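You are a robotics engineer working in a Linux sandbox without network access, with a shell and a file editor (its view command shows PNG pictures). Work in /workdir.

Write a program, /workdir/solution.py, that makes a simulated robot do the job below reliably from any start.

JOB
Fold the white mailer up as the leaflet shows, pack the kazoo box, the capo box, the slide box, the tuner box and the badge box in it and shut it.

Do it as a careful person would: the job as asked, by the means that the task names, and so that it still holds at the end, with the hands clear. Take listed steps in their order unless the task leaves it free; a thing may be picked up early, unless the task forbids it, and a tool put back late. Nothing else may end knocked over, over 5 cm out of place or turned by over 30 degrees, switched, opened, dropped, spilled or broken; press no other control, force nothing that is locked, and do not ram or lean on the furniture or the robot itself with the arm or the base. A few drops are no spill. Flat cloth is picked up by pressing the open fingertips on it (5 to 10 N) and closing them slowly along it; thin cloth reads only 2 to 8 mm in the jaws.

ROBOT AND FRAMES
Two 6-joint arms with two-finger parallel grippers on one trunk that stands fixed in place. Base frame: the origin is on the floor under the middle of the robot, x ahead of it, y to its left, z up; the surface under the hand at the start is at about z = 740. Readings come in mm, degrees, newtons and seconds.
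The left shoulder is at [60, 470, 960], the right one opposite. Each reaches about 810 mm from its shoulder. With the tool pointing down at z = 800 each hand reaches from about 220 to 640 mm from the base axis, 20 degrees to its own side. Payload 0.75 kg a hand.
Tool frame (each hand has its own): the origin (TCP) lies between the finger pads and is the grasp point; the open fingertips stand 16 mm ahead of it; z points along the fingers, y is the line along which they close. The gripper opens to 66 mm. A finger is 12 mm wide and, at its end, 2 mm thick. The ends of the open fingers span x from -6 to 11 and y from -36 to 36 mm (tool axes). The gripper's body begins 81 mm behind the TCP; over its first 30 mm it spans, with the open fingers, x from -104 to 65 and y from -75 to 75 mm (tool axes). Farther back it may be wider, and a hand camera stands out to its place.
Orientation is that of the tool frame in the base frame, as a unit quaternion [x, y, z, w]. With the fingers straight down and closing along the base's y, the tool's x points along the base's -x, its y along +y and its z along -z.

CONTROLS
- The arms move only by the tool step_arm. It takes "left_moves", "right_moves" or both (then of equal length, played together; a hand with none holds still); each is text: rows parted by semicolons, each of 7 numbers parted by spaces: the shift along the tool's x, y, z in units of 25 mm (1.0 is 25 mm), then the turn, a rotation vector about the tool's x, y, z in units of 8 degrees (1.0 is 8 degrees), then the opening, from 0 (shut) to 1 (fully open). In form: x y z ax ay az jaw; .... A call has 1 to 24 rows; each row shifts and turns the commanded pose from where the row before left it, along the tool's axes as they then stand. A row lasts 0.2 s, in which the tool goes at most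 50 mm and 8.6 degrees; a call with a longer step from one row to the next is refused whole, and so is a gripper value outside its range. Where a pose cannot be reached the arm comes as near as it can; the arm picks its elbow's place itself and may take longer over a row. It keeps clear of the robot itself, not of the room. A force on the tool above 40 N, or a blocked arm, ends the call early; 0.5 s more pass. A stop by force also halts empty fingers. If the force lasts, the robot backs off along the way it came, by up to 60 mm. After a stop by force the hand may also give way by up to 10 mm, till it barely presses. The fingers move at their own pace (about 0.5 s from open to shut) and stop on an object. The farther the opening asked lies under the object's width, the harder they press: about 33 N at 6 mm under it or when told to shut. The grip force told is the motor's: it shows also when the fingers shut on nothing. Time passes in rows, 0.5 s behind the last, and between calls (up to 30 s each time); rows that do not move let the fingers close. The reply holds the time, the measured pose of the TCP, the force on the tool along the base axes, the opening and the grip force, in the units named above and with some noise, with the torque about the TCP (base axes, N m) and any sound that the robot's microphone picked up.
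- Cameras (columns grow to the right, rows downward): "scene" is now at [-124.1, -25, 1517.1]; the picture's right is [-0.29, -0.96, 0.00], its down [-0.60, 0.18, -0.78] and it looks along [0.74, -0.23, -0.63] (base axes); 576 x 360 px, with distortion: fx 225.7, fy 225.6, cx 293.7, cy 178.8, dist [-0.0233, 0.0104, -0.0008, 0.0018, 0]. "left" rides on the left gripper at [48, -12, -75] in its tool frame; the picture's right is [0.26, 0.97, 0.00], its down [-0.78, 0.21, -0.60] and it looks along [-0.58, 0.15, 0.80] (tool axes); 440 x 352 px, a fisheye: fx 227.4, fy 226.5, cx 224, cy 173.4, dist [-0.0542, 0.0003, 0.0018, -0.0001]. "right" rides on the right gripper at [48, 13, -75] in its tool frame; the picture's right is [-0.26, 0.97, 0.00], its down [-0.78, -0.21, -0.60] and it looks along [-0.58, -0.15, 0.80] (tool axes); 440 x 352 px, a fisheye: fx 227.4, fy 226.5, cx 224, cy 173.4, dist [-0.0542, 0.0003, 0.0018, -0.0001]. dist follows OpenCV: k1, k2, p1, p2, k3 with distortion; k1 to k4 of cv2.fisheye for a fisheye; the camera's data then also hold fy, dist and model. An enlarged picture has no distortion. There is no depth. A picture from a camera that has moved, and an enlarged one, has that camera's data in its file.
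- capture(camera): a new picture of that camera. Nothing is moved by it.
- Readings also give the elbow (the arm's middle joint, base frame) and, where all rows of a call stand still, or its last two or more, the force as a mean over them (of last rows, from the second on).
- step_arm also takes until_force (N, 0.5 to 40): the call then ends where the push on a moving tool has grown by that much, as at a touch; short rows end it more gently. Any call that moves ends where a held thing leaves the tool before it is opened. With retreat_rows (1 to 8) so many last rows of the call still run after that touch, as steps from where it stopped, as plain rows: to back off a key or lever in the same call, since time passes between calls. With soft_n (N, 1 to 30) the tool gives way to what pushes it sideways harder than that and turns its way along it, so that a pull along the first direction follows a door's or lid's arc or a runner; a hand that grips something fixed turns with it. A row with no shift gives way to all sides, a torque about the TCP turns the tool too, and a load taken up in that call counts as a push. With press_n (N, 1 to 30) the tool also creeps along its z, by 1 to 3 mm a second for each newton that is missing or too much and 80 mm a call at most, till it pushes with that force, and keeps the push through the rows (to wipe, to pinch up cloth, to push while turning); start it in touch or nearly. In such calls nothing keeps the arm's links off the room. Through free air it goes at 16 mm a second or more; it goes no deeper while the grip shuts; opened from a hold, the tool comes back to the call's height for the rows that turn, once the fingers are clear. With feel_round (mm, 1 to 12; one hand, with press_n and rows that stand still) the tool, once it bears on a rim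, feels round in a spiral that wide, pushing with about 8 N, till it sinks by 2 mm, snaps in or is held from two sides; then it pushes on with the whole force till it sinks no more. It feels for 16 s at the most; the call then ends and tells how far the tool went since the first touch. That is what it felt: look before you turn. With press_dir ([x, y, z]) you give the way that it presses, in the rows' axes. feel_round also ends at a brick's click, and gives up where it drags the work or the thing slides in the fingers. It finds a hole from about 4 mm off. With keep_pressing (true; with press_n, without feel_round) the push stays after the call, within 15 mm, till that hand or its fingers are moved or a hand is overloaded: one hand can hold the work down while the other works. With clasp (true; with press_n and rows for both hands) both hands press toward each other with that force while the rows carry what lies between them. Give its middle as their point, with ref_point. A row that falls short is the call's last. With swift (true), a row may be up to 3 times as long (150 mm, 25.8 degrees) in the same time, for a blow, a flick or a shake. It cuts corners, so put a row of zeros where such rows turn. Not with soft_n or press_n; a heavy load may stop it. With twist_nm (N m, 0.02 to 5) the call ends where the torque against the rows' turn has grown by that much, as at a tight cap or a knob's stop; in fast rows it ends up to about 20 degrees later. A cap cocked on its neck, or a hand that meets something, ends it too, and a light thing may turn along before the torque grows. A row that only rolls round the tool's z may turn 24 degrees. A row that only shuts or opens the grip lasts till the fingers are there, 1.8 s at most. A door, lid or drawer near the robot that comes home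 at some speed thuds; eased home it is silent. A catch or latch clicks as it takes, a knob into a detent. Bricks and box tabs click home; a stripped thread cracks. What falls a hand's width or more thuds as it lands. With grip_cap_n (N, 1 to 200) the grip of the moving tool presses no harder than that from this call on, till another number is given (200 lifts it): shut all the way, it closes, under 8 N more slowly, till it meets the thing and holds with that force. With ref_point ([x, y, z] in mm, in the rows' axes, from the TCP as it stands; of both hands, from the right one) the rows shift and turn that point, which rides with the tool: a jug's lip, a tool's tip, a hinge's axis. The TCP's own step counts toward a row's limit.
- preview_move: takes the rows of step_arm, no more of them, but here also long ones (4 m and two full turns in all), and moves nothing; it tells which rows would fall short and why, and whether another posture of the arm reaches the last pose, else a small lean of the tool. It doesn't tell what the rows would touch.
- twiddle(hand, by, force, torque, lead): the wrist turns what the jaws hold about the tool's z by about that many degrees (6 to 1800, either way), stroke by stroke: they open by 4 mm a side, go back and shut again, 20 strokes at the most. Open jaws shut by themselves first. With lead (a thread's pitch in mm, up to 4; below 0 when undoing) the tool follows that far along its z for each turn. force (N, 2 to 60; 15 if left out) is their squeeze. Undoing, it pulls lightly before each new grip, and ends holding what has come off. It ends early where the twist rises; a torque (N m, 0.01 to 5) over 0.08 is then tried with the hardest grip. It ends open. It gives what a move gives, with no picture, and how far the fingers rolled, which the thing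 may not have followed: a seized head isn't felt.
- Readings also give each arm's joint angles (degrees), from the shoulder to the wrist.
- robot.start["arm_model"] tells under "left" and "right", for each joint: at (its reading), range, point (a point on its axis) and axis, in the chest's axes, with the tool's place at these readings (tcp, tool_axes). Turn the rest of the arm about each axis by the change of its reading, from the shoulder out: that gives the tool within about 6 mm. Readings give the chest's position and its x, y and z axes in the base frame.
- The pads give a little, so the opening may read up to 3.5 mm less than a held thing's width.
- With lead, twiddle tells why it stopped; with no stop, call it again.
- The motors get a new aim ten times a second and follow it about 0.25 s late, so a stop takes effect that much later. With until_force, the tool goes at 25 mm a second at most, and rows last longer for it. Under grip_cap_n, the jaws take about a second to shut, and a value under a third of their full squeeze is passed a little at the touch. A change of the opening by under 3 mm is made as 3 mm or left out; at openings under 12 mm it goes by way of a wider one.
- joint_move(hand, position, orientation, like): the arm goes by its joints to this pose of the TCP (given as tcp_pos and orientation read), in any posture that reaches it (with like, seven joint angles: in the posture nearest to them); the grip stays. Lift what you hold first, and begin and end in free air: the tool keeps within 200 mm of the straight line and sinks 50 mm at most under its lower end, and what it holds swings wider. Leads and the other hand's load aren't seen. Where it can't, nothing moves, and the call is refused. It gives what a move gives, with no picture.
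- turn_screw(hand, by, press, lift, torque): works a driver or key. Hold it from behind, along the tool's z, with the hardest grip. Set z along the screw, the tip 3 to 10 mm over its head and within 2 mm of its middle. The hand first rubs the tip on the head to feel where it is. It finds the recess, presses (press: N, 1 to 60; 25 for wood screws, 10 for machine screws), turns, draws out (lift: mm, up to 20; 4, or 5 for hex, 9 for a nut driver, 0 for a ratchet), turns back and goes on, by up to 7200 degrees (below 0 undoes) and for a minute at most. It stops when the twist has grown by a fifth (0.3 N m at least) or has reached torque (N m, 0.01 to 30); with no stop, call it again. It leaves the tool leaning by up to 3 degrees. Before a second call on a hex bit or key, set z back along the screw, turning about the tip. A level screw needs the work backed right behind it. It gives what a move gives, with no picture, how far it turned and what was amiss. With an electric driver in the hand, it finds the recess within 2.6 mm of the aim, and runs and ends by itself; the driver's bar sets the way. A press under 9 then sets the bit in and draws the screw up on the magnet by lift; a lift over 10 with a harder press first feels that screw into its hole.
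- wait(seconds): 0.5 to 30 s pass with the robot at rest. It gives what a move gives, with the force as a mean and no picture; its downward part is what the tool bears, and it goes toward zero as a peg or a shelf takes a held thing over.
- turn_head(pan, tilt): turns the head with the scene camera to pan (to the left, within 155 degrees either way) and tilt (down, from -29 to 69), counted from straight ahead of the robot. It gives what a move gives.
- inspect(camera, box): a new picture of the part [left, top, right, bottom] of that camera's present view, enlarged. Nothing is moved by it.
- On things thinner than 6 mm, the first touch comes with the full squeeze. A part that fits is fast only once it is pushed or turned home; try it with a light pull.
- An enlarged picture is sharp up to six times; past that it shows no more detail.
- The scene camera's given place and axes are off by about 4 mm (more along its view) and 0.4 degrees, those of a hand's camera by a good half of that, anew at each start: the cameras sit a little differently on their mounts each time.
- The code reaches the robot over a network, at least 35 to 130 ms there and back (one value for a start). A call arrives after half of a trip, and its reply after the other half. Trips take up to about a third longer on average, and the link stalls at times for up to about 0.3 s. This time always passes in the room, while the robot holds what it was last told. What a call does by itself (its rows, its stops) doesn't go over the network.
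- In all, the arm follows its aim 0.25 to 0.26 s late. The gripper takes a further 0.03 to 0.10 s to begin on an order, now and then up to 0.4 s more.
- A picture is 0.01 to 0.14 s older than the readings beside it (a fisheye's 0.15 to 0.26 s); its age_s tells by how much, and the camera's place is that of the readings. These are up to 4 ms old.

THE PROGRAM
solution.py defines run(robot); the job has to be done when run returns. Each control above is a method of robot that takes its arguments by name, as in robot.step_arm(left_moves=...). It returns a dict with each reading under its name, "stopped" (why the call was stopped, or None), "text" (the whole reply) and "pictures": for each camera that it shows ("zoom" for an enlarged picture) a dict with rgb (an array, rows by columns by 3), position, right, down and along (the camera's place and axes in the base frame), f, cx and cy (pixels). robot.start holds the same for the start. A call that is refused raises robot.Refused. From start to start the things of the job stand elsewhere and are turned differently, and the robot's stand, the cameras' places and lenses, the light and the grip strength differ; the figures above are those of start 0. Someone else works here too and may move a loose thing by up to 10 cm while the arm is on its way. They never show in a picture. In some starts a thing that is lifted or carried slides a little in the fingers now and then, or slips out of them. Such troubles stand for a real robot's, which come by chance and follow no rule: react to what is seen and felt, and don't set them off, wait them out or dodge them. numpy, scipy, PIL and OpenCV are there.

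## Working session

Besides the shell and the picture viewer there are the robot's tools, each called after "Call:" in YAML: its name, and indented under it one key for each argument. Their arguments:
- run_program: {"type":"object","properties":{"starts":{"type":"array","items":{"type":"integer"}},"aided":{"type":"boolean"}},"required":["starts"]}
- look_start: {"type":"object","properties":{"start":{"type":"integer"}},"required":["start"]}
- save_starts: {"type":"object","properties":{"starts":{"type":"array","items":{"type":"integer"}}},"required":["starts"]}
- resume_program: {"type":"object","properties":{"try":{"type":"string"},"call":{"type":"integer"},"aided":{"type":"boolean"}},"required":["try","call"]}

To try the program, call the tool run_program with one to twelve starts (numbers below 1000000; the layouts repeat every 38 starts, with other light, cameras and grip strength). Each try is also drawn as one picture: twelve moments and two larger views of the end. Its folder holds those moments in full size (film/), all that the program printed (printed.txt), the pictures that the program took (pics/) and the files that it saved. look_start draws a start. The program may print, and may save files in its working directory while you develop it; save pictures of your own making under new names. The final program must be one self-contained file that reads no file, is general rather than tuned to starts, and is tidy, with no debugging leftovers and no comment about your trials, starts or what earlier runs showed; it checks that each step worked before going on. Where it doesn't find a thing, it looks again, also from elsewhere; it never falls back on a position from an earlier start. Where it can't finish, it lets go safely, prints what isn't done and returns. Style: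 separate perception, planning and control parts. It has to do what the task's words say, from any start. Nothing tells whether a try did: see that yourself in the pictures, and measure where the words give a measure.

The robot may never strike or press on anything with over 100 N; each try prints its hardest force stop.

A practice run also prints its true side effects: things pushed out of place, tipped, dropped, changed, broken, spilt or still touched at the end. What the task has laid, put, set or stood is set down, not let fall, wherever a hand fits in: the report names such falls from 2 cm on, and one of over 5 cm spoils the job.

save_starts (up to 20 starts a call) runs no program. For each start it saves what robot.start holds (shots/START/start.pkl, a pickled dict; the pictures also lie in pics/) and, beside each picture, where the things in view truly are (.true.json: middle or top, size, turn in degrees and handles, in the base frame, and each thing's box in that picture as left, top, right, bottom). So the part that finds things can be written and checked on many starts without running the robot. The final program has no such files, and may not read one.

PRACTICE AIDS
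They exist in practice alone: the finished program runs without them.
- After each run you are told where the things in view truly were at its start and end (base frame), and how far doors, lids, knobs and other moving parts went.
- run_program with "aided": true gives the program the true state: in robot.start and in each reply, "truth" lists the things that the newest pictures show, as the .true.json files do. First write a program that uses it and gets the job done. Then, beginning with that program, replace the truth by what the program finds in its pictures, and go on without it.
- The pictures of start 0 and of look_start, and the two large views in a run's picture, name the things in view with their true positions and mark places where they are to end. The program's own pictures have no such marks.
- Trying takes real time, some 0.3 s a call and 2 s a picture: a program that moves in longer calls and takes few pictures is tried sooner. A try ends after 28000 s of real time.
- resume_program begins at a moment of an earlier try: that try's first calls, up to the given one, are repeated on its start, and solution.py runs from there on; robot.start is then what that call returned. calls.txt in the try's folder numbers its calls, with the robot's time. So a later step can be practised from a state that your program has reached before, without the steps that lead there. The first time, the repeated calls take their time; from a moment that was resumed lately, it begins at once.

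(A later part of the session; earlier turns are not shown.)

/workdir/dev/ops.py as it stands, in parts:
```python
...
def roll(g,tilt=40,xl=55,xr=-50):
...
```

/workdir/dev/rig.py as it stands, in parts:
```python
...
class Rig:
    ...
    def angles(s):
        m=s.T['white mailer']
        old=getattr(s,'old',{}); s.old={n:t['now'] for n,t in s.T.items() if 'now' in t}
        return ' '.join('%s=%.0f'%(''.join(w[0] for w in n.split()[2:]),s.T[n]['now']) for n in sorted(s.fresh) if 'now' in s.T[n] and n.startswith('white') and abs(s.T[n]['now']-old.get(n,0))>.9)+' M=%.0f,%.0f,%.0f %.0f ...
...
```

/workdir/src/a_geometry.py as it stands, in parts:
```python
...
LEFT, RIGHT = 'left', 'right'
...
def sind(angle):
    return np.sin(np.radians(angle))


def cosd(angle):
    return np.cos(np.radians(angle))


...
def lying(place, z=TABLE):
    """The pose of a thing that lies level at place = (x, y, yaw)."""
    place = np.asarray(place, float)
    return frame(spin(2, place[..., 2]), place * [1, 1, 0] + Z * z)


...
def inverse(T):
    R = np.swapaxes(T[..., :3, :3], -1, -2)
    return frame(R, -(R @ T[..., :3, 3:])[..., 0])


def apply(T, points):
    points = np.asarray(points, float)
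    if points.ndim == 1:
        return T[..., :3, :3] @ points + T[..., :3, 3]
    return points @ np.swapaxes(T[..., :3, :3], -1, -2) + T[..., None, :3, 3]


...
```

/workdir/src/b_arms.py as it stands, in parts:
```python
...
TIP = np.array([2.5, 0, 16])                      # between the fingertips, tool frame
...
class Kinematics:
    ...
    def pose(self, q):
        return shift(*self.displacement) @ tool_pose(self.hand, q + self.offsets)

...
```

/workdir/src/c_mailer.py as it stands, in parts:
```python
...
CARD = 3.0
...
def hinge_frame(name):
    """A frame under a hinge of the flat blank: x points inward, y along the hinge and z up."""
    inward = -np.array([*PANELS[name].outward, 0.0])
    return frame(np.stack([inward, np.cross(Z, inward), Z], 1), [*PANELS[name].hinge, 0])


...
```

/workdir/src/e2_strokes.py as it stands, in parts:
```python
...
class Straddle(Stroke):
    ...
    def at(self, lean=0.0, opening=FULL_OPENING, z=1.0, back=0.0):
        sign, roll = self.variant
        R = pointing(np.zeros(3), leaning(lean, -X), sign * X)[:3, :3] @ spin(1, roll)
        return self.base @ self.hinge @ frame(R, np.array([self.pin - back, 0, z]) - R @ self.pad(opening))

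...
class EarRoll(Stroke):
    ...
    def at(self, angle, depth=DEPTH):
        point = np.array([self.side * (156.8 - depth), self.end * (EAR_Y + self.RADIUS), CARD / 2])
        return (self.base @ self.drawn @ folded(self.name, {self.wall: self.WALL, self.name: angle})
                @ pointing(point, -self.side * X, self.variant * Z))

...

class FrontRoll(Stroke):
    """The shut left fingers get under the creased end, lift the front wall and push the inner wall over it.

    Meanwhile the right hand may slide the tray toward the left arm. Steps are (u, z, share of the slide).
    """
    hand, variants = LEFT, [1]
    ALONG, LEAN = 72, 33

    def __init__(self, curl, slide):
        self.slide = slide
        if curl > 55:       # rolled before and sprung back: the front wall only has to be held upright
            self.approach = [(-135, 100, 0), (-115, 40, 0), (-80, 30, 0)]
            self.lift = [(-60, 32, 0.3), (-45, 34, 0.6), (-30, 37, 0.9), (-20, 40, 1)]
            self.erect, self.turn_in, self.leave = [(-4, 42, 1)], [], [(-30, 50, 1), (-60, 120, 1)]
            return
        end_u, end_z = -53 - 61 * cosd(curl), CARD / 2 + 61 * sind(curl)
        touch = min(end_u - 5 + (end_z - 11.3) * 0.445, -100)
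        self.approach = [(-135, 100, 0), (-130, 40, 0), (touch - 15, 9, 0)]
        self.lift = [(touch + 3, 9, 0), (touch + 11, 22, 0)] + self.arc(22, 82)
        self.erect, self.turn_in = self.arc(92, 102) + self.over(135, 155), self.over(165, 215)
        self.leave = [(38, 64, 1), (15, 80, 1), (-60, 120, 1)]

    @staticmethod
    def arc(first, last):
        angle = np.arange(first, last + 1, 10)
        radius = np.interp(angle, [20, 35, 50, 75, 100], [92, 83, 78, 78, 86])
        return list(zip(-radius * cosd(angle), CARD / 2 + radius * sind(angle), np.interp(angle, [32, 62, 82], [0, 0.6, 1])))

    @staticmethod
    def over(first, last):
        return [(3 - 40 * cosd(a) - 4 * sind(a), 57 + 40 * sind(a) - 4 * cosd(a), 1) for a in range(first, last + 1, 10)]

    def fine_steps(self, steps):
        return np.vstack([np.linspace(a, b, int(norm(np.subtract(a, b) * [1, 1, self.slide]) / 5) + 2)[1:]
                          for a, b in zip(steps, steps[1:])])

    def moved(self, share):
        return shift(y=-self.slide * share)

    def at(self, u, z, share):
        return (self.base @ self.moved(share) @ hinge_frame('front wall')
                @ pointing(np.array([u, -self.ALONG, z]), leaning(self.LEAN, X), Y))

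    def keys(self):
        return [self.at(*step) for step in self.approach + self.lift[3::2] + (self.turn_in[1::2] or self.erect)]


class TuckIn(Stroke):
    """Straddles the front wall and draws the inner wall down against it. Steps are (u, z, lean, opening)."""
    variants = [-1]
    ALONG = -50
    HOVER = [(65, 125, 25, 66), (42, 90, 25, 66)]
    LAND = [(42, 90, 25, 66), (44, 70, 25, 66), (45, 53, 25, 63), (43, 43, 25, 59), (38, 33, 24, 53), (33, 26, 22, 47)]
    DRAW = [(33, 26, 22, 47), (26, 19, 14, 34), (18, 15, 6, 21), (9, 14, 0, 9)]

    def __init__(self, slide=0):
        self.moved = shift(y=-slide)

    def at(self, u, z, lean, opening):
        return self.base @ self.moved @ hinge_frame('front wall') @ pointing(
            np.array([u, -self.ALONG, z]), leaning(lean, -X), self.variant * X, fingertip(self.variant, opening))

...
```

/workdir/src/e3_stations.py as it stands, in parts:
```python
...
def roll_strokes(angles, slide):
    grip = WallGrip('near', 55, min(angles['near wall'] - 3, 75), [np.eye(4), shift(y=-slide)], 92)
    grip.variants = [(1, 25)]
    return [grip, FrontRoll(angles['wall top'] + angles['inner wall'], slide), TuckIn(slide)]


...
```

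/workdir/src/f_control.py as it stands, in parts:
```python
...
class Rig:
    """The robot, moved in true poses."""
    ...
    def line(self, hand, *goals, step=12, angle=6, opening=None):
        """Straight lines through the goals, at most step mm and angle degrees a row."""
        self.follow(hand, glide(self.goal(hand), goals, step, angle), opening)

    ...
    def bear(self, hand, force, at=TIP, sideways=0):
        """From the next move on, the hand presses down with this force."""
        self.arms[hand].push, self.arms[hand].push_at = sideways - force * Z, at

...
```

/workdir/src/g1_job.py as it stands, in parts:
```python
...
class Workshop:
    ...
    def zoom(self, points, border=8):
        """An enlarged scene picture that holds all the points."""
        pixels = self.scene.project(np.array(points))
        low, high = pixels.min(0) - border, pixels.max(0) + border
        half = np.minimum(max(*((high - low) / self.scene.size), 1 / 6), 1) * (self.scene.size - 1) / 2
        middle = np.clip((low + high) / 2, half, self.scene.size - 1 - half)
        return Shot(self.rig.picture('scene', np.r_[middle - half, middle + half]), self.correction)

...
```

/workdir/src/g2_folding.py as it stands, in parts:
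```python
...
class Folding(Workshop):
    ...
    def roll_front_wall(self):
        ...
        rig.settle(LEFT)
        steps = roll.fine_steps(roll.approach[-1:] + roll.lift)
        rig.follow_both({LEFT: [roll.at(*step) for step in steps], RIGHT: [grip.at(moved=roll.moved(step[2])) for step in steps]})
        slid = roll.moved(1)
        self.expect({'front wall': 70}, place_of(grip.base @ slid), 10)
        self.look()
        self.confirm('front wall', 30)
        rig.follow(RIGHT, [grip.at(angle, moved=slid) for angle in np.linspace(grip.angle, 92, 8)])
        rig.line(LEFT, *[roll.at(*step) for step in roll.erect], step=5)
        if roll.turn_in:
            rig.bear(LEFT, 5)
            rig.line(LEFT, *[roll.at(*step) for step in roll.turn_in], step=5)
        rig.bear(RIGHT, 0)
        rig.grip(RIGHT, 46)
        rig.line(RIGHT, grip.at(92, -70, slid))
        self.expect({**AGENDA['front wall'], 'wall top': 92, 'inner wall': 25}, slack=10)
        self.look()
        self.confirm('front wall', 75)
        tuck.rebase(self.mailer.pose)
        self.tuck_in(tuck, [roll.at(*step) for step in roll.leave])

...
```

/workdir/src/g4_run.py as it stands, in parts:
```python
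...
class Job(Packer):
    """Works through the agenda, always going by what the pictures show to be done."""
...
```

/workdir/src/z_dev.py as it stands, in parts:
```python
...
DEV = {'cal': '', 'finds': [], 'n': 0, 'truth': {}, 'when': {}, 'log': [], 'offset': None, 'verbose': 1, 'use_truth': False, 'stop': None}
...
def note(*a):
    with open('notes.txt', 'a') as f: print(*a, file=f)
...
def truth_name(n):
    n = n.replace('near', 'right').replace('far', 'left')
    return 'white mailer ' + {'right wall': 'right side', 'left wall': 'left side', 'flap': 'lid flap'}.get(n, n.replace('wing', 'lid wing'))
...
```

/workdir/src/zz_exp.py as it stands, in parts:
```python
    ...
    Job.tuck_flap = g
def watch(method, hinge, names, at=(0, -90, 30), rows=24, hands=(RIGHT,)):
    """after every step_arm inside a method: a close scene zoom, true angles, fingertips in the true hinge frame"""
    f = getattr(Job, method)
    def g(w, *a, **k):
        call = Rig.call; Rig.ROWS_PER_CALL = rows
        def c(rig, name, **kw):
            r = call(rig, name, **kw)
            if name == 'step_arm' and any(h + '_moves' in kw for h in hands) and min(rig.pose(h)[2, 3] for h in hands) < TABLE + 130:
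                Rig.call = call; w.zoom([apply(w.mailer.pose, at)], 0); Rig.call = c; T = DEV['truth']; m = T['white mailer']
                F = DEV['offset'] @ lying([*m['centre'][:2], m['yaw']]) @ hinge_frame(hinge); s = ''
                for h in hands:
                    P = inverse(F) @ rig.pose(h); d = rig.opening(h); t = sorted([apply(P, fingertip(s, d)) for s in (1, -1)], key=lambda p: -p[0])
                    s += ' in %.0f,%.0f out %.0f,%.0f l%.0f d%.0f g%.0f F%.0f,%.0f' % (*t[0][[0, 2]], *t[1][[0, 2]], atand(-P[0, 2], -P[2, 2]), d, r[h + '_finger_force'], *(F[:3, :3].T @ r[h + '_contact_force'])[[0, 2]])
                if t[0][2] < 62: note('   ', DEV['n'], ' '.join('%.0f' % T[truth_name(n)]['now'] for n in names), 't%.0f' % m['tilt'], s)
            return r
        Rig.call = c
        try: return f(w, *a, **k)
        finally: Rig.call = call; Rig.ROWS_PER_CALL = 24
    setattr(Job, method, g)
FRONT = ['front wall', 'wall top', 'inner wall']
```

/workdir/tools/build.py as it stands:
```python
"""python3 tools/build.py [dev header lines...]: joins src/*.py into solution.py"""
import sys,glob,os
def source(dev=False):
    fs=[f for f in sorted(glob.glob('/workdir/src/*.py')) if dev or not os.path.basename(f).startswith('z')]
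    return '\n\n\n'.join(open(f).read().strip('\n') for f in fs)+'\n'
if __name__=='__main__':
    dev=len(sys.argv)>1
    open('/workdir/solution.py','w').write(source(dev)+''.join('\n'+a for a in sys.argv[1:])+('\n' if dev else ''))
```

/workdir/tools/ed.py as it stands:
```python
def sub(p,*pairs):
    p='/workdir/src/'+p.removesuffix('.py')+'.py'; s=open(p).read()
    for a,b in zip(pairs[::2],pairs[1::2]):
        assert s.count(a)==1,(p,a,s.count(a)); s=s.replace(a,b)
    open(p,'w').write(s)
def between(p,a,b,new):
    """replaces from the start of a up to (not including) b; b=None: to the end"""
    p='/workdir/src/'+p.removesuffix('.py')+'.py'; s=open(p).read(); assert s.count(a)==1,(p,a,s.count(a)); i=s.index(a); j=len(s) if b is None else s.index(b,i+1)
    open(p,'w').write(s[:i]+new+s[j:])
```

Call:
resume_program:
  try: "082_start11"
  call: 459
  aided: true

```text
start 11: the program ran to its end; ended at 963 s after 133 calls; force stops 0; side effects: none; picture: runs/090_start11/film.png
truly, at the start (base frame, mm): white mailer middle [455.0, -205.0, 741.0], turned 173.0 degrees; kazoo box middle [346.0, 184.0, 760.0], turned 80.0 degrees; white mailer inside top [455.0, -206.0, 743.0], turned 173.0 degrees; capo box middle [417.0, 167.0, 759.0], turned 72.0 degrees; slide box middle [488.0, 149.0, 761.0], turned 82.0 degrees; tuner box middle [553.0, 89.0, 760.0], turned 74.0 degrees; badge box middle [573.0, 174.0, 758.0], turned 81.0 degrees; white mailer right side middle [323.0, -188.0, 741.0], turned to 0.0 degrees (shut 90.0, open 0.0); white mailer right front ear middle [338.0, -71.0, 741.0], turned to -0.0 degrees (shut 90.0, open 0.0); order board middle [461.0, 156.0, 744.0], turned 77.0 degrees; white mailer front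 wall middle [470.0, -87.0, 741.0], turned to -0.0 degrees (shut 90.0, open 0.0); white mailer right back ear middle [309.0, -304.0, 741.0], turned to 0.0 degrees (shut 90.0, open 0.0); white mailer wall top middle [474.0, -58.0, 741.0], turned to -0.0 degrees (shut 90.0, open 0.0); white mailer inner wall middle [478.0, -28.0, 741.0], turned to -0.0 degrees (shut 90.0, open 0.0); white mailer back wall middle [441.0, -322.0, 741.0], turned to -0.0 degrees (shut 90.0, open 0.0); white mailer left side middle [588.0, -221.0, 741.0], turned to 0.0 degrees (shut 90.0, open 0.0)
truly, at the end (base frame, mm): white mailer middle [408.0, -251.0, 742.0], turned -171.0 degrees; kazoo box middle [346.0, 184.0, 760.0], turned 80.0 degrees; white mailer inside top [408.0, -252.0, 743.0], turned -171.0 degrees; capo box middle [417.0, 167.0, 759.0], turned 72.0 degrees; slide box middle [488.0, 149.0, 761.0], turned 82.0 degrees; tuner box middle [553.0, 89.0, 760.0], turned 74.0 degrees; badge box middle [573.0, 174.0, 758.0], turned 81.0 degrees; white mailer right lid wing middle [325.0, -502.0, 742.0], turned to 0.2 degrees (shut 90.0, open 0.0); white mailer right back ear middle [340.0, -359.0, 773.0], turned to 74.0 degrees (shut 90.0, open 0.0); white mailer lid middle [446.0, -479.0, 741.0], turned to 0.0 degrees (shut 90.0, open 0.0); white mailer lid flap middle [463.0, -586.0, 742.0], turned to 0.0 degrees (shut 90.0, open 0.0); white mailer back wall middle [427.0, -367.0, 742.0], turned to -0.0 degrees (shut 90.0, open 0.0); white mailer right side middle [297.0, -269.0, 768.0], turned to 78.6 degrees (shut 90.0, open 0.0); white mailer left back ear middle [508.0, -334.0, 773.0], turned to 68.5 degrees (shut 90.0, open 0.0); white mailer left lid wing middle [567.0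, -462.0, 742.0], turned to 0.2 degrees (shut 90.0, open 0.0)
truly, parts that move: white mailer right side turns from 90 (shut) to 0 (open) degrees: 0 at the start, 0 to 91.9 on the way, 78.6 at the end; white mailer right front ear turns from 90 (shut) to 0 (open) degrees: -0 at the start, -0 to 124.6 on the way, 78.5 at the end; white mailer front wall turns from 90 (shut) to 0 (open) degrees: -0 at the start, -0 to 91.6 on the way, 51.5 at the end; white mailer right back ear turns from 90 (shut) to 0 (open) degrees: 0 at the start, 0 to 74.3 on the way, 74 at the end; white mailer wall top turns from 90 (shut) to 0 (open) degrees: -0 at the start, -0 to 60.5 on the way, 28.4 at the end; white mailer inner wall turns from 90 (shut) to 0 (open) degrees: -0 at the start, -0 to 123.9 on the way, 62 at the end; white mailer back wall turns from 90 (shut) to 0 (open) degrees: -0 at the start, -1 to 3.8 on the way, -0 at the end; white mailer left side turns from 90 (shut) to 0 (open) degrees: 0 at the start, 0 to 87.9 on the way, 77.6 at the end
Setback: the front wall stands at 50 degrees only.
Setback: the front wall stands at 53 degrees only.
Stopping: too many attempts. Not done: front wall, latch, far wing, near wing, flap, back wall, packing, lid.
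```

Call:
resume_program:
  try: "082_start21"
  call: 412
  aided: true

```text
start 21: the program ran to its end; ended at 911 s after 141 calls; force stops 0; side effects: none; picture: runs/091_start21/film.png
truly, at the start (base frame, mm): white mailer middle [374.0, -350.0, 741.0], turned 154.0 degrees; kazoo box middle [401.0, 201.0, 760.0], turned 9.0 degrees; white mailer inside top [373.0, -352.0, 743.0], turned 154.0 degrees; capo box middle [408.0, 129.0, 759.0], turned 2.0 degrees; slide box middle [415.0, 56.0, 761.0], turned 11.0 degrees; tuner box middle [379.0, -25.0, 760.0], turned 3.0 degrees; badge box middle [467.0, -16.0, 758.0], turned 10.0 degrees; order board middle [412.0, 84.0, 744.0], turned 6.0 degrees; white mailer right front ear middle [305.0, -186.0, 741.0], turned to -0.0 degrees (shut 90.0, open 0.0); white mailer front wall middle [425.0, -244.0, 741.0], turned to -0.0 degrees (shut 90.0, open 0.0); white mailer wall top middle [438.0, -217.0, 741.0], turned to -0.0 degrees (shut 90.0, open 0.0); white mailer inner wall middle [451.0, -190.0, 741.0], turned to -0.0 degrees (shut 90.0, open 0.0); white mailer right side middle [254.0, -292.0, 741.0], turned to 0.0 degrees (shut 90.0, open 0.0); orange cloth middle [607.0, 144.0, 757.0], its own corners [[582.0, 241.0, 741.0], [616.0, 168.0, 741.0], [694.0, 56.0, 741.0], [521.0, 135.0, 741.0]], 29% lying open; white mailer left front ear middle [545.0, -302.0, 741.0], turned to -0.0 degrees (shut 90.0, open 0.0); mailer leaflet middle [670.0, -249.0, 873.0], turned -88.0 degrees
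truly, at the end (base frame, mm): white mailer middle [397.0, -256.0, 741.0], turned -175.0 degrees; kazoo box middle [401.0, 201.0, 760.0], turned 9.0 degrees; white mailer inside top [398.0, -257.0, 743.0], turned -175.0 degrees; capo box middle [408.0, 129.0, 759.0], turned 2.0 degrees; slide box middle [415.0, 56.0, 761.0], turned 11.0 degrees; tuner box middle [379.0, -25.0, 760.0], turned 3.0 degrees; badge box middle [467.0, -16.0, 758.0], turned 10.0 degrees; white mailer right lid wing middle [297.0, -501.0, 742.0], turned to 0.2 degrees (shut 90.0, open 0.0); white mailer right back ear middle [323.0, -360.0, 773.0], turned to 72.0 degrees (shut 90.0, open 0.0); white mailer lid middle [419.0, -486.0, 741.0], turned to 0.0 degrees (shut 90.0, open 0.0); white mailer lid flap middle [429.0, -594.0, 742.0], turned to 0.0 degrees (shut 90.0, open 0.0); white mailer back wall middle [408.0, -374.0, 741.0], turned to -0.0 degrees (shut 90.0, open 0.0); white mailer right side middle [286.0, -266.0, 768.0], turned to 79.3 degrees (shut 90.0, open 0.0); white mailer left back ear middle [492.0, -344.0, 774.0], turned to 73.5 degrees (shut 90.0, open 0.0); white mailer left lid wing middle [541.0, -478.0, 742.0], turned to 0.1 degrees (shut 90.0, open 0.0)
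truly, parts that move: white mailer right front ear turns from 90 (shut) to 0 (open) degrees: -0 at the start, -0 to 98.8 on the way, 79.1 at the end; white mailer front wall turns from 90 (shut) to 0 (open) degrees: -0 at the start, -0 to 90.9 on the way, 51.9 at the end; white mailer wall top turns from 90 (shut) to 0 (open) degrees: -0 at the start, -0 to 79.6 on the way, 36.1 at the end; white mailer inner wall turns from 90 (shut) to 0 (open) degrees: -0 at the start, -0 to 113.1 on the way, 56.5 at the end; white mailer right side turns from 90 (shut) to 0 (open) degrees: 0 at the start, 0 to 92 on the way, 79.3 at the end; white mailer left front ear turns from 90 (shut) to 0 (open) degrees: -0 at the start, -0 to 114.6 on the way, 77.8 at the end; white mailer right back ear turns from 90 (shut) to 0 (open) degrees: 72.1 at the start, 72 to 72.1 on the way, 72 at the end; white mailer back wall turns from 90 (shut) to 0 (open) degrees: -0 at the start, -0.2 to 0.6 on the way, -0 at the end
Setback: the front wall stands at 52 degrees only.
Setback: the front wall stands at 56 degrees only.
Stopping: too many attempts. Not done: front wall, latch, far wing, near wing, flap, back wall, packing, lid.
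```

```bash
cd /workdir; cut -c1-130 runs/090_start11/notes.txt | head -50; echo; cut -c1-130 runs/091_start21/notes.txt | head -50
```

```text
resumed 082_start11 459
roll_front_wall @459 t=777
  look 474 (402,-204,187.8) FW=63 wt=17 iw=34 nw=75 nfe=80 nbe=74 fw=78 ffe=74 fbe=69 ERR [-1.1 -0.1 -0.2] {'wt': -7}
  look 481 (401,-200,187.9) FW=90 wt=20 iw=78 nw=86 nfe=90 fw=81 unclear ERR [ 0.6 -0.8 -0.3] {'wt': -4}
tuck_in @483 t=825
    493 87 20 88 t0  in 47,49 out -11,76 l25 d63 g0 F-2,4
    495 89 19 103 t0  in 47,34 out -2,56 l24 d53 g0 F6,9
    497 89 21 106 t0  in 43,32 out -3,52 l23 d49 g6 F8,14
    501 90 24 118 t0  in 26,35 out -2,38 l7 d27 g28 F11,22
    503 90 32 119 t0  in 20,34 out -1,35 l1 d20 g28 F8,21
    505 90 46 124 t0  in 13,31 out 0,31 l1 d12 g22 F3,16
    507 90 35 116 t0  in 29,20 out -1,20 l1 d29 g4 F-7,-3
    509 90 36 117 t0  in 28,17 out -1,18 l1 d29 g2 F7,8
    511 90 37 118 t0  in 28,14 out -1,14 l0 d29 g2 F-2,7
    513 90 36 120 t0  in 29,10 out -1,10 l-0 d29 g3 F0,6
    515 90 58 122 t1  in 8,7 out -1,7 l-0 d8 g30 F3,5
    517 90 60 120 t0  in 9,6 out -2,8 l8 d10 g10 F-6,-3
    519 90 60 119 t2  in 9,9 out -9,15 l19 d18 g10 F-6,-1
    521 89 46 112 t0  in 29,9 out -1,9 l0 d29 g2 F8,3
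    523 89 46 112 t0  in 28,6 out -1,6 l-0 d28 g1 F8,4
    525 89 45 111 t0  in 29,6 out -1,6 l-0 d29 g2 F-5,-4
    527 89 45 112 t0  in 29,6 out -1,6 l-0 d29 g2 F-8,-5
    529 90 58 121 t1  in 9,7 out -0,7 l-0 d8 g31 F-3,0
    531 90 60 120 t1  in 9,7 out -1,8 l7 d10 g10 F-8,-5
    533 90 60 119 t4  in 9,13 out -8,20 l20 d17 g10 F-6,-1
    535 89 46 111 t0  in 28,11 out -1,11 l0 d28 g2 F7,2
    537 89 46 109 t0  in 31,9 out -1,9 l-0 d31 g3 F8,4
    539 89 45 112 t0  in 29,9 out -1,9 l0 d28 g2 F-7,-4
    541 89 46 112 t0  in 29,9 out -0,9 l0 d28 g2 F-9,-4
    543 90 59 121 t0  in 9,9 out -1,9 l0 d8 g22 F-4,-1
    545 90 60 119 t1  in 9,10 out -2,12 l8 d10 g10 F-7,-4
    547 90 60 119 t3  in 9,14 out -9,20 l20 d18 g9 F-4,-2
    549 89 46 107 t0  in 29,14 out -2,15 l0 d30 g2 F7,3
    551 57 33 72 t0  in 41,11 out -26,11 l-0 d66 g0 F-8,-5
    553 57 33 72 t0  in 41,12 out -26,11 l-0 d66 g0 F-7,-4
  look 559 (404,-219,186.7) FW=52 wt=33 iw=72 nw=78 nfe=78 fw=78 
SETBACK the front wall stands at 50 degrees only
let_go @561 t=899
  look 563 (404,-219,186.6)  
roll_front_wall @564 t=907
  look 567 (404,-219,186.9)  
  look 579 (403,-220,186.8) FW=69 wt=30 iw=65 nw=74 nfe=89 ERR [ 0.6 -0.4 -0.5] {'nfe': 22}
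  look 585 (404,-246,189.7) FW=57 iw=62 nw=79 nfe=80 unclear ERR [ 7.8  1.9 -2. ] {'wt': 30, 'nfe': 31, 'fw': 8}
SETBACK the front wall stands at 53 degrees only
let_go @587 t=942
end 592 cpu 23

resumed 082_start21 412
roll_front_wall @412 t=716
  look 427 (395,-216,185.5) FW=58 wt=51 iw=8 nw=75 nfe=79 nbe=72 fw=76 ffe=79 fbe=74 
  look 434 (395,-213,185.6) FW=90 wt=69 iw=29 nw=92 nfe=90 fw=89 ffe=114 unclear ERR [ 1.2  0.2 -0.2] {'FW': -8, 'wt': 4, 'ffe': -
tuck_in @435 t=764
    445 89 75 28 t0  in 48,49 out -10,75 l25 d63 g0 F-1,5
    447 90 57 57 t0  in 45,42 out -2,64 l25 d52 g0 F7,17
    449 91 50 70 t0  in 44,39 out -0,58 l23 d47 g0 F10,24
    453 89 80 88 t0  in 17,16 out -4,19 l7 d20 g4 F1,0
    456 90 69 109 t0  in 9,15 out -2,14 l-0 d10 g11 F3,-1
    459 90 71 109 t0  in 8,14 out -2,14 l-0 d9 g2 F-2,4
    461 90 72 109 t0  in 8,14 out -2,14 l-0 d8 g31 F1,6
    463 88 63 92 t0  in 28,12 out -3,12 l-0 d30 g1 F-7,-4
    465 88 63 93 t0  in 28,10 out -3,10 l-0 d30 g0 F9,5
    467 88 63 94 t0  in 28,10 out -3,10 l-0 d30 g0 F8,3
    469 88 64 93 t0  in 29,9 out -3,9 l-0 d30 g1 F-5,-3
    471 90 67 113 t0  in 7,10 out -2,10 l-0 d8 g33 F-4,0
    473 90 68 112 t0  in 8,9 out -3,10 l8 d10 g9 F-8,0
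    475 90 69 111 t2  in 8,11 out -11,17 l20 d18 g8 F-7,-3
    477 88 62 93 t0  in 28,12 out -3,12 l-0 d30 g2 F8,3
    479 89 62 95 t0  in 28,10 out -3,10 l-0 d30 g0 F7,5
    481 90 67 113 t0  in 7,9 out -2,9 l-0 d8 g33 F7,3
    483 90 68 112 t0  in 8,9 out -3,10 l7 d10 g8 F-8,-4
    485 90 69 111 t2  in 8,12 out -10,19 l20 d18 g9 F-6,-1
    487 88 62 93 t0  in 29,13 out -3,13 l0 d30 g2 F8,3
    489 88 62 95 t0  in 28,9 out -3,8 l-0 d30 g1 F8,3
    491 88 62 94 t0  in 28,8 out -3,8 l-0 d30 g1 F-9,-4
    493 88 62 94 t0  in 28,8 out -3,8 l-0 d30 g1 F-7,-5
    495 90 67 113 t0  in 7,9 out -2,9 l0 d8 g20 F-5,-5
    497 90 70 110 t1  in 8,11 out -2,13 l8 d9 g22 F-8,-2
    499 90 71 109 t3  in 8,13 out -10,20 l20 d18 g8 F-7,-2
    501 88 59 95 t0  in 28,14 out -3,14 l0 d30 g0 F7,2
    503 57 42 64 t0  in 40,11 out -27,11 l-0 d66 g0 F-9,-4
    505 57 42 64 t0  in 40,12 out -27,12 l-0 d66 g0 F-9,-4
  look 511 (397,-231,183.6) FW=52 wt=42 iw=63 nw=80 nfe=79 fw=78 ffe=79 unclear ERR [ 0.1 -0.6  0.1] {'ffe': 11}
  look 516 (397,-231,183.5)  
SETBACK the front wall stands at 52 degrees only
let_go @523 t=851
  look 524 (397,-231,183.5)  
roll_front_wall @525 t=851
  look 528 (397,-231,183.8)  
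  look 540 (398,-232,183.4) FW=69 wt=38 iw=58 nw=74 nfe=93 ffe=88 ERR [ 1.4 -1.  -0.4] {'wt': 4, 'nfe': -11}
  look 546 (396,-255,185.3) FW=58 wt=36 iw=56 nw=79 nfe=81 ffe=79 unclear ERR [ 2.1  0.3 -0.2] {'ffe': 11} tilt 1
SETBACK the front wall stands at 56 degrees only
let_go @548 t=891
end 553 cpu 25
```

```bash
cd /workdir/tools; cat > /tmp/e.py <<'EOF'
from ed import *
between('e2_strokes','class FrontRoll(Stroke):','    def fine_steps(self','''class FrontRoll(Stroke):
    """The shut left fingers get under the creased end, lift the front wall and push the inner wall over it.

    They push close to the top of the wall, so that the first of the two hinges there is creased the more.
    Meanwhile the right hand may slide the tray toward the left arm. Steps are (u, z, share of the slide).
    """
    hand, variants = LEFT, [1]
    ALONG, LEAN, ROLLED = 72, 33, 55
    LEAVE = [(26, 70, 1), (10, 84, 1), (-60, 120, 1)]

    def __init__(self, wall, curl, slide):
        self.slide = slide
        if curl > self.ROLLED:      # rolled before and sprung back
            self.approach = [(-110, 115, 0), (-70, 85, 0), self.over(wall, 10, 0)]
            self.lift = [self.over(wall, 60, 0), self.over(wall, 90, 0)] + [
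                self.over(wall + share * (88 - wall), 100, share) for share in (0.25, 0.5, 0.75, 1)]
            self.turn_in = [((6, 10), [self.over(92, 100)])]
        else:
            end_u, end_z = -53 - 61 * cosd(curl), CARD / 2 + 61 * sind(curl)
            touch = min(end_u - 5 + (end_z - 11.3) * 0.445, -100)
            self.approach = [(-135, 100, 0), (-130, 40, 0), (touch - 15, 9, 0)]
            self.lift = [(touch + 3, 9, 0), (touch + 11, 22, 0)] + self.arc(22, 82)
            self.turn_in = [((7, 0), [self.over(90, a) for a in (0, 20, 40)]), ((7, 8), [self.over(90, a) for a in (55, 70)])]
        self.turn_in.append(((0, 13), [self.over(90, 90), self.over(90, 105)]))

    @staticmethod
    def arc(first, last):
        angle = np.arange(first, last + 1, 10)
        radius = np.interp(angle, [20, 35, 50], [92, 83, 78])
        return list(zip(-radius * cosd(angle), CARD / 2 + radius * sind(angle), np.interp(angle, [32, 62, 82], [0, 0.6, 1])))

    @staticmethod
    def over(wall, angle, share=1):
        """A step on a small circle round the top of the front wall."""
        return -53 * cosd(wall) - 25 * cosd(wall + angle), CARD / 2 + 53 * sind(wall) + 25 * sind(wall + angle), share

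    def inward(self):
        return self.base[:3, 1]

''')
sub('e2_strokes',"self.lift[3::2] + (self.turn_in[1::2] or self.erect)]","self.lift[3::2] + [steps[-1] for _, steps in self.turn_in]]",
"""    LAND = [(42, 90, 25, 66), (44, 70, 25, 66), (45, 53, 25, 63), (43, 43, 25, 59), (38, 33, 24, 53), (33, 26, 22, 47)]
    DRAW = [(33, 26, 22, 47), (26, 19, 14, 34),""","""    LAND = [(42, 90, 25, 66), (43, 68, 25, 66), (44, 48, 25, 64), (40, 35, 24, 58), (34, 26, 22, 50)]
    DRAW = [(34, 26, 22, 50), (27, 19, 14, 36),""")
sub('e3_stations',"FrontRoll(angles['wall top'] + angles['inner wall'], slide)","FrontRoll(angles['front wall'], angles['wall top'] + angles['inner wall'], slide)")
sub('g2_folding',"""        rig.line(LEFT, *[roll.at(*step) for step in roll.erect], step=5)
        if roll.turn_in:
            rig.bear(LEFT, 5)
            rig.line(LEFT, *[roll.at(*step) for step in roll.turn_in], step=5)
""","""        for (inward, down), steps in roll.turn_in:
            rig.bear(LEFT, down, sideways=inward * roll.inward())
            rig.line(LEFT, *[roll.at(*step) for step in steps], step=3)
""","'wall top': 92, 'inner wall': 25}","'wall top': 88, 'inner wall': 30}","in roll.leave]","in roll.LEAVE]")
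sub('zz_exp',"if t[0][2] < 62: note(","if t[0][2] < top: note(","rows=24, hands=(RIGHT,)):","rows=24, hands=(RIGHT,), top=62):")
EOF
PYTHONPATH=$PYTHONPATH:. python3 /tmp/e.py; cd ..; cat >> src/zz_exp.py <<'EOF'
def watch_turn():
    f = Rig.line
    def g(rig, hand, *a, **k):
        f(rig, hand, *a, **k); w = DEV.get('job')
        if hand == LEFT and k.get('step') == 3 and w:
            w.zoom([apply(w.mailer.pose, (0, -90, 30))], 0); T = DEV['truth']; m = T['white mailer']; F = DEV['offset'] @ lying([*m['centre'][:2], m['yaw']]) @ hinge_frame('front wall')
            note('    L', DEV['n'], ' '.join('%.0f' % T[truth_name(n)]['now'] for n in FRONT), 't%.0f' % m['tilt'], apply(inverse(F) @ rig.pose(LEFT), TIP)[[0, 2]].round(), (F[:3, :3].T @ rig.reply['left_contact_force'])[[0, 2]].round())
    Rig.line = g; r = Job.roll_front_wall
    def h(w):
        DEV['job'] = w
        try: r(w)
        finally: DEV['job'] = None
    Job.roll_front_wall = h
EOF
python3 tools/build.py "resumed('082_start11',459,'082_start21',412)" "only(2)" "DEV['stop']='far wing'" "watch_turn()" "watch('tuck_in','front wall',FRONT,rows=12)" "watch('latch','front wall',FRONT)"
```

```text
(no output)
```

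Call:
resume_program:
  try: "082_start11"
  call: 459
  aided: true

```text
start 11: the program ran to its end; ended at 942 s after 123 calls; force stops 0; side effects: none; picture: runs/092_start11/film.png
truly, at the start (base frame, mm): white mailer middle [455.0, -205.0, 741.0], turned 173.0 degrees; kazoo box middle [346.0, 184.0, 760.0], turned 80.0 degrees; white mailer inside top [455.0, -206.0, 743.0], turned 173.0 degrees; capo box middle [417.0, 167.0, 759.0], turned 72.0 degrees; slide box middle [488.0, 149.0, 761.0], turned 82.0 degrees; tuner box middle [553.0, 89.0, 760.0], turned 74.0 degrees; badge box middle [573.0, 174.0, 758.0], turned 81.0 degrees; white mailer right side middle [323.0, -188.0, 741.0], turned to 0.0 degrees (shut 90.0, open 0.0); white mailer right front ear middle [338.0, -71.0, 741.0], turned to -0.0 degrees (shut 90.0, open 0.0); order board middle [461.0, 156.0, 744.0], turned 77.0 degrees; white mailer front wall middle [470.0, -87.0, 741.0], turned to -0.0 degrees (shut 90.0, open 0.0); white mailer right back ear middle [309.0, -304.0, 741.0], turned to 0.0 degrees (shut 90.0, open 0.0); white mailer wall top middle [474.0, -58.0, 741.0], turned to -0.0 degrees (shut 90.0, open 0.0); white mailer inner wall middle [478.0, -28.0, 741.0], turned to -0.0 degrees (shut 90.0, open 0.0); white mailer back wall middle [441.0, -322.0, 741.0], turned to -0.0 degrees (shut 90.0, open 0.0); white mailer left side middle [588.0, -221.0, 741.0], turned to 0.0 degrees (shut 90.0, open 0.0)
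truly, at the end (base frame, mm): white mailer middle [416.0, -212.0, 742.0], turned -164.0 degrees; kazoo box middle [346.0, 184.0, 760.0], turned 80.0 degrees; white mailer inside top [416.0, -213.0, 743.0], turned -164.0 degrees; capo box middle [417.0, 167.0, 759.0], turned 72.0 degrees; slide box middle [488.0, 149.0, 761.0], turned 82.0 degrees; tuner box middle [553.0, 89.0, 760.0], turned 74.0 degrees; badge box middle [573.0, 174.0, 758.0], turned 81.0 degrees; white mailer right lid wing middle [362.0, -471.0, 742.0], turned to 0.2 degrees (shut 90.0, open 0.0); white mailer right back ear middle [361.0, -327.0, 773.0], turned to 74.1 degrees (shut 90.0, open 0.0); white mailer lid flap middle [509.0, -538.0, 742.0], turned to 0.0 degrees (shut 90.0, open 0.0); white mailer lid middle [479.0, -434.0, 741.0], turned to 0.2 degrees (shut 90.0, open 0.0); white mailer back wall middle [448.0, -325.0, 742.0], turned to -0.3 degrees (shut 90.0, open 0.0); white mailer right side middle [308.0, -242.0, 768.0], turned to 78.9 degrees (shut 90.0, open 0.0)
truly, parts that move: white mailer right side turns from 90 (shut) to 0 (open) degrees: 0 at the start, 0 to 91.7 on the way, 78.9 at the end; white mailer right front ear turns from 90 (shut) to 0 (open) degrees: -0 at the start, -0 to 92.5 on the way, 78.2 at the end; white mailer front wall turns from 90 (shut) to 0 (open) degrees: -0 at the start, -0 to 90.6 on the way, 50.2 at the end; white mailer right back ear turns from 90 (shut) to 0 (open) degrees: 0 at the start, 0 to 74.3 on the way, 74.1 at the end; white mailer wall top turns from 90 (shut) to 0 (open) degrees: -0 at the start, -0 to 27.6 on the way, 12.1 at the end; white mailer inner wall turns from 90 (shut) to 0 (open) degrees: -0 at the start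, -0 to 117.1 on the way, 68.1 at the end; white mailer back wall turns from 90 (shut) to 0 (open) degrees: -0 at the start, -0.3 to 0.1 on the way, -0.3 at the end; white mailer left side turns from 90 (shut) to 0 (open) degrees: 0 at the start, 0 to 85.4 on the way, 77.8 at the end
Setback: the front wall stands at 47 degrees only.
Stopping: too many attempts. Not done: front wall, latch, far wing, near wing, flap, back wall, packing, lid.
```

Call:
resume_program:
  try: "082_start21"
  call: 412
  aided: true

```text
start 21: the program ran to its end; ended at 876 s after 96 calls; force stops 2, the hardest at 40 N; side effects: none; picture: runs/093_start21/film.png
truly, at the start (base frame, mm): white mailer middle [374.0, -350.0, 741.0], turned 154.0 degrees; kazoo box middle [401.0, 201.0, 760.0], turned 9.0 degrees; white mailer inside top [373.0, -352.0, 743.0], turned 154.0 degrees; capo box middle [408.0, 129.0, 759.0], turned 2.0 degrees; slide box middle [415.0, 56.0, 761.0], turned 11.0 degrees; tuner box middle [379.0, -25.0, 760.0], turned 3.0 degrees; badge box middle [467.0, -16.0, 758.0], turned 10.0 degrees; order board middle [412.0, 84.0, 744.0], turned 6.0 degrees; white mailer right front ear middle [305.0, -186.0, 741.0], turned to -0.0 degrees (shut 90.0, open 0.0); white mailer front wall middle [425.0, -244.0, 741.0], turned to -0.0 degrees (shut 90.0, open 0.0); white mailer wall top middle [438.0, -217.0, 741.0], turned to -0.0 degrees (shut 90.0, open 0.0); white mailer inner wall middle [451.0, -190.0, 741.0], turned to -0.0 degrees (shut 90.0, open 0.0); white mailer right side middle [254.0, -292.0, 741.0], turned to 0.0 degrees (shut 90.0, open 0.0); orange cloth middle [607.0, 144.0, 757.0], its own corners [[582.0, 241.0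, 741.0], [616.0, 168.0, 741.0], [694.0, 56.0, 741.0], [521.0, 135.0, 741.0]], 29% lying open; white mailer left front ear middle [545.0, -302.0, 741.0], turned to -0.0 degrees (shut 90.0, open 0.0); mailer leaflet middle [670.0, -249.0, 873.0], turned -88.0 degrees
truly, at the end (base frame, mm): white mailer middle [409.0, -239.0, 742.0], turned -172.0 degrees; kazoo box middle [401.0, 201.0, 760.0], turned 9.0 degrees; white mailer inside top [409.0, -241.0, 743.0], turned -172.0 degrees; capo box middle [408.0, 129.0, 759.0], turned 2.0 degrees; slide box middle [415.0, 56.0, 761.0], turned 11.0 degrees; tuner box middle [379.0, -25.0, 760.0], turned 3.0 degrees; badge box middle [467.0, -16.0, 758.0], turned 10.0 degrees; white mailer right lid wing middle [320.0, -489.0, 742.0], turned to 0.2 degrees (shut 90.0, open 0.0); white mailer right back ear middle [340.0, -347.0, 773.0], turned to 72.1 degrees (shut 90.0, open 0.0); white mailer lid middle [442.0, -468.0, 741.0], turned to 0.0 degrees (shut 90.0, open 0.0); white mailer lid flap middle [457.0, -575.0, 742.0], turned to 0.0 degrees (shut 90.0, open 0.0); white mailer back wall middle [426.0, -356.0, 742.0], turned to -0.0 degrees (shut 90.0, open 0.0); white mailer right side middle [299.0, -255.0, 768.0], turned to 79.5 degrees (shut 90.0, open 0.0); white mailer left back ear middle [507.0, -322.0, 774.0], turned to 73.7 degrees (shut 90.0, open 0.0); white mailer left lid wing middle [564.0, -454.0, 742.0], turned to 0.2 degrees (shut 90.0, open 0.0)
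truly, parts that move: white mailer right front ear turns from 90 (shut) to 0 (open) degrees: -0 at the start, -0 to 121.7 on the way, 79.2 at the end; white mailer front wall turns from 90 (shut) to 0 (open) degrees: -0 at the start, -0 to 92.9 on the way, 51.7 at the end; white mailer wall top turns from 90 (shut) to 0 (open) degrees: -0 at the start, -0 to 94 on the way, 55.1 at the end; white mailer inner wall turns from 90 (shut) to 0 (open) degrees: -0 at the start, -0 to 27.8 on the way, 11.1 at the end; white mailer right side turns from 90 (shut) to 0 (open) degrees: 0 at the start, 0 to 91.8 on the way, 79.5 at the end; white mailer left front ear turns from 90 (shut) to 0 (open) degrees: -0 at the start, -0 to 122.4 on the way, 77.9 at the end; white mailer right back ear turns from 90 (shut) to 0 (open) degrees: 72.1 at the start, 72.1 to 72.1 on the way, 72.1 at the end; white mailer back wall turns from 90 (shut) to 0 (open) degrees: -0 at the start, -0 to 0.3 on the way, -0 at the end
STOP call 450 stopped in row 4 (right hand): the force on the tool passed its limit at 40 N (the readings are from after the
Setback: stopped in row 4 (right hand): the force on the tool passed its limit at 40 N (the reading.
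STOP call 499 stopped in row 2 (right hand): the force on the tool passed its limit at 40 N (the readings are from after the
Setback: stopped in row 2 (right hand): the force on the tool passed its limit at 40 N (the reading.
Stopping: too many attempts. Not done: front wall, latch, far wing, near wing, flap, back wall, packing, lid.
```

```bash
cd /workdir; cut -c1-130 runs/092_start11/notes.txt | head -40; echo; cut -c1-130 runs/093_start21/notes.txt | head -40
```

```text
resumed 082_start11 459
roll_front_wall @459 t=777
  look 474 (403,-204,187.6) FW=64 wt=17 iw=34 nw=74 nfe=81 nbe=74 fw=78 ffe=74 fbe=69 ERR [-2.7 -0.7  0.1] {'wt': -10}
    L 478 89 15 31 t0 [19. 83.] [-15.   3.]
    L 480 90 22 42 t0 [26. 73.] [-14.  10.]
    L 482 91 23 54 t0 [28. 69.] [ 2. 21.]
  look 485 (401,-201,187.7) FW=89 wt=23 iw=73 nw=83 nfe=90 fw=80 ffe=100 unclear ERR [ 0.5  0.1 -0.3] {'wt': -10}
tuck_in @487 t=826
    497 88 19 99 t0  in 78,31 out 23,55 l23 d58 g0 F7,3
    499 89 18 106 t0  in 73,28 out 26,47 l22 d50 g0 F8,9
    503 90 28 113 t0  in 50,21 out 40,21 l0 d10 g0 F6,10
    505 90 28 114 t0  in 38,20 out 37,20 l0 d0 g25 F7,9
    507 90 24 115 t0  in 72,21 out 40,22 l1 d30 g1 F-11,1
    509 90 26 117 t0  in 70,19 out 38,20 l1 d30 g0 F7,9
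    511 89 22 117 t0  in 77,11 out 46,11 l0 d30 g0 F-0,4
    513 89 20 114 t0  in 82,7 out 51,7 l-0 d30 g0 F-7,-2
    515 52 12 68 t0  in 68,8 out 67,8 l-0 d0 g25 F-5,-3
    517 52 12 68 t0  in 56,6 out 55,7 l15 d0 g25 F-8,-5
    519 52 12 68 t0  in 56,8 out 55,8 l19 d0 g25 F-7,-6
    521 52 12 68 t0  in 86,9 out 55,9 l-0 d30 g0 F8,2
    523 52 12 68 t0  in 83,7 out 52,7 l-0 d30 g0 F3,2
    525 52 12 68 t0  in 82,7 out 51,7 l-0 d30 g0 F-6,-4
    527 52 12 68 t0  in 82,7 out 51,7 l-0 d30 g0 F-8,-5
    529 52 12 68 t0  in 67,8 out 66,8 l-0 d0 g25 F-3,-4
    531 52 12 68 t0  in 56,10 out 55,10 l15 d0 g25 F-8,-4
    533 52 12 68 t0  in 55,11 out 54,11 l19 d0 g25 F-7,-5
    535 52 12 68 t0  in 84,12 out 53,12 l-0 d30 g0 F8,1
    537 52 12 68 t0  in 82,9 out 51,9 l-0 d30 g0 F8,2
    539 52 12 68 t0  in 82,7 out 51,7 l-0 d30 g0 F-9,-5
    541 52 12 68 t0  in 80,10 out 49,10 l-0 d30 g0 F1,-5
    543 52 12 68 t0  in 65,11 out 64,11 l0 d0 g25 F-1,-4
    545 52 12 68 t0  in 54,12 out 53,12 l16 d0 g25 F-7,-4
    547 52 12 68 t0  in 54,13 out 53,14 l20 d0 g25 F-7,-5
    549 52 12 68 t0  in 82,15 out 51,15 l0 d30 g0 F9,2
    551 52 12 68 t0  in 110,13 out 43,13 l-0 d66 g0 F-9,-4
    553 52 12 68 t0  in 110,13 out 43,13 l-0 d66 g0 F-8,-5
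  look 561 (395,-144,184.9) FW=52 wt=12 iw=68 nw=79 nfe=79 fw=78 x5 ERR [ 0.  -0.7 -0.2] {'FW': -4, 'nfe': 9}
SETBACK the front wall stands at 47 degrees only
let_go @563 t=895
  look 565 (395,-144,184.9)  

resumed 082_start21 412
roll_front_wall @412 t=716
  look 427 (396,-216,185.4) FW=58 wt=51 iw=8 nw=74 nfe=78 nbe=72 fw=76 ffe=79 fbe=74 
    L 431 86 43 6 t0 [16. 81.] [-15.   2.]
    L 433 89 54 9 t0 [24. 72.] [-11.   8.]
    L 435 85 77 10 t0 [26. 64.] [ 7. 18.]
  look 438 (394,-212,186.0) FW=84 wt=82 nw=87 nfe=89 fw=85 ffe=112 unclear ERR [ 1.4 -0.1 -0.2] {'nfe': -11, 'ffe': -21}
tuck_in @439 t=764
    449 82 87 20 t0  in 45,49 out -8,74 l25 d57 g0 F11,25
STOP call 450 stopped in row 4 (right hand): the force on the tool passed its limit at 40 N (the readings are from after the
    451 82 81 28 t0  in 45,48 out -4,70 l23 d52 g0 F2,7
SETBACK stopped in row 4 (right hand): the force on the tool passed its limit at 40 N (the reading
let_go @452 t=782
  look 460 (403,-226,187.9) FW=47 wt=55 nw=80 nfe=78 fw=76 ffe=78 
roll_front_wall @467 t=801
  look 470 (403,-226,188.0)  
  look 482 (401,-226,188.1) FW=93 wt=60 nw=75 nfe=122 ffe=118 unclear ERR [-0.6 -0.2 -0.1] {'nfe': -15, 'ffe': -38}
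    L 486 91 71 13 t0 [29. 63.] [-23.  13.]
    L 488 88 77 19 t0 [27. 59.] [-11.  14.]
  look 491 (402,-228,187.7) FW=88 wt=81 iw=16 nw=88 nfe=90 fw=90 ffe=121 unclear ERR [ 1.1  0.3 -0.2] {'FW': 9, 'wt': -8, 'ffe': -
tuck_in @492 t=842
    498 88 81 19 t0  in 45,51 out -10,76 l24 d60 g0 F13,25
STOP call 499 stopped in row 2 (right hand): the force on the tool passed its limit at 40 N (the readings are from after the
    500 88 80 21 t0  in 45,51 out -6,74 l24 d55 g0 F1,7
SETBACK stopped in row 2 (right hand): the force on the tool passed its limit at 40 N (the reading
let_go @501 t=857
end 508 cpu 20
```

```bash
cd /workdir; for s in 0 6 11 21; do echo "== $s"; grep -n "fold \|touch\|STOP\|look\|level\|hand" runs/082_start$s/notes.txt | awk '/fold (far|near) wing|fold flap/{exit} {print}' | sed 's/^[0-9]*://' | awk '/^fold/{printf "\n%s %s %s", $2,$3,$4} /touch/{printf " r%s p%s f%s",$3,$5,$7} /STOP/{printf " STOP%s row%s",$3,$7} /look/{for(i=4;i<=NF;i++) if($i ~ /^(nw|fw|wt|iw)=/) printf " %s",$i}' | head -16; echo; done
```

```text
== 0

near wall @119 r-0.1 p27 f28 nw=14
near wall @146 r-1.3 p23 f26 nw=32
near wall @161 r-1.1 p19 f21 nw=51
near wall @173 r-1.1 p16 f18 nw=76
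far wall @197 r-1.6 p28 f29 fw=14
far wall @225 r-1.7 p20 f22 fw=30
far wall @240 r-1.7 p18 f22 STOP250 row1 fw=41
far wall @271 r-1.7 p21 f22 fw=59
far wall @287 r-1.5 p14 f17 fw=77
wall top @392 r-0.6 p22 f26 wt=11
wall top @416 r-1.5 p18 f21 wt=14 iw=1
wall top @431 r-1.5 p20 f25 wt=22 iw=3 wt=46 iw=10 nw=72 wt=85 iw=16 nw=89 fw=92 wt=79 iw=100 fw=89
== 6

far wall @106 r-0.9 p24 f30 fw=3
far wall @130 r-0.8 p25 f27 fw=11
far wall @155 r-1.2 p21 f23 fw=28
far wall @169 r-1.5 p21 f24 fw=55
far wall @185 r-1.5 p16 f18 fw=78
near wall @214 r-0.1 p25 f28 nw=12
near wall @256 r-1.6 p19 f24 nw=28
near wall @289 r-1.1 p26 f21 nw=50
near wall @305 r-0.5 p19 f19 STOP313 row2
near wall @321 r-0.5 p18 f19 STOP332 row18 nw=76
wall top @449 r-0.6 p21 f28 wt=14
wall top @475 r-1.2 p17 f21 wt=21 wt=51 iw=8 nw=72 wt=92 iw=12 nw=89 fw=92 wt=80 iw=100 fw=89
== 11

far wall @122 r-1.3 p28 f30 fw=12
far wall @148 r-1.8 p17 f22 fw=27
far wall @164 r-1.4 p21 f24 fw=40
far wall @180 r-1.6 p21 f22 fw=65
far wall @197 r-1.3 p20 f23 fw=78
near wall @227 r-1.2 p26 f27 STOP251 row2 nw=14
near wall @257 r-1.6 p23 f22 nw=29
near wall @272 r-1.5 p23 f22 STOP282 row2 nw=40
near wall @288 r-1.4 p22 f23 nw=61
near wall @304 r-1.6 p17 f18 nw=78
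wall top @403 r-1.3 p28 f29 wt=6 iw=10
wall top @430 r-1.8 p19 f22 wt=7 iw=19 wt=17 iw=34 nw=75 wt=20 iw=74 nw=92 fw=80 wt=61 iw=118 nw=88 fw=88
== 21

far wall @110 r-0.3 p22 f26 fw=14
far wall @135 r-0.5 p18 f22 fw=30
far wall @148 r-0.4 p19 f24 fw=43
far wall @161 r-0.5 p16 f17 fw=76
near wall @191 r-0.6 p21 f27 nw=11
near wall @214 r-0.9 p16 f23 nw=27
near wall @229 r-0.7 p21 f25 nw=38
near wall @242 r-0.8 p15 f21 nw=59
near wall @257 r-0.7 p19 f18 nw=79
wall top @343 r-0.2 p25 f29 wt=13
wall top @369 r-0.8 p18 f23 wt=19
wall top @382 r-0.4 p18 f21 wt=22 wt=50 iw=8 nw=75 wt=69 iw=31 nw=92 fw=90 wt=42 iw=63 nw=79 fw=78 wt=37 iw=58 nw=75 iw=57 nw=79 fw=76 nw=74 nw=79 nw=75 nw=79 fw=74 nw=74 nw=79 fw=76 nw=75 nw=79 fw=74 nw=75 nw=79 nw=74 nw=79
```

```bash
cd /workdir; python3 tools/build.py "resumed('082_start11',403,'082_start6',305)" "only(1)" "watch('fold','wall top',FRONT[1:],at=(0,-150,10),rows=4,top=12)"
```

```text
(no output)
```

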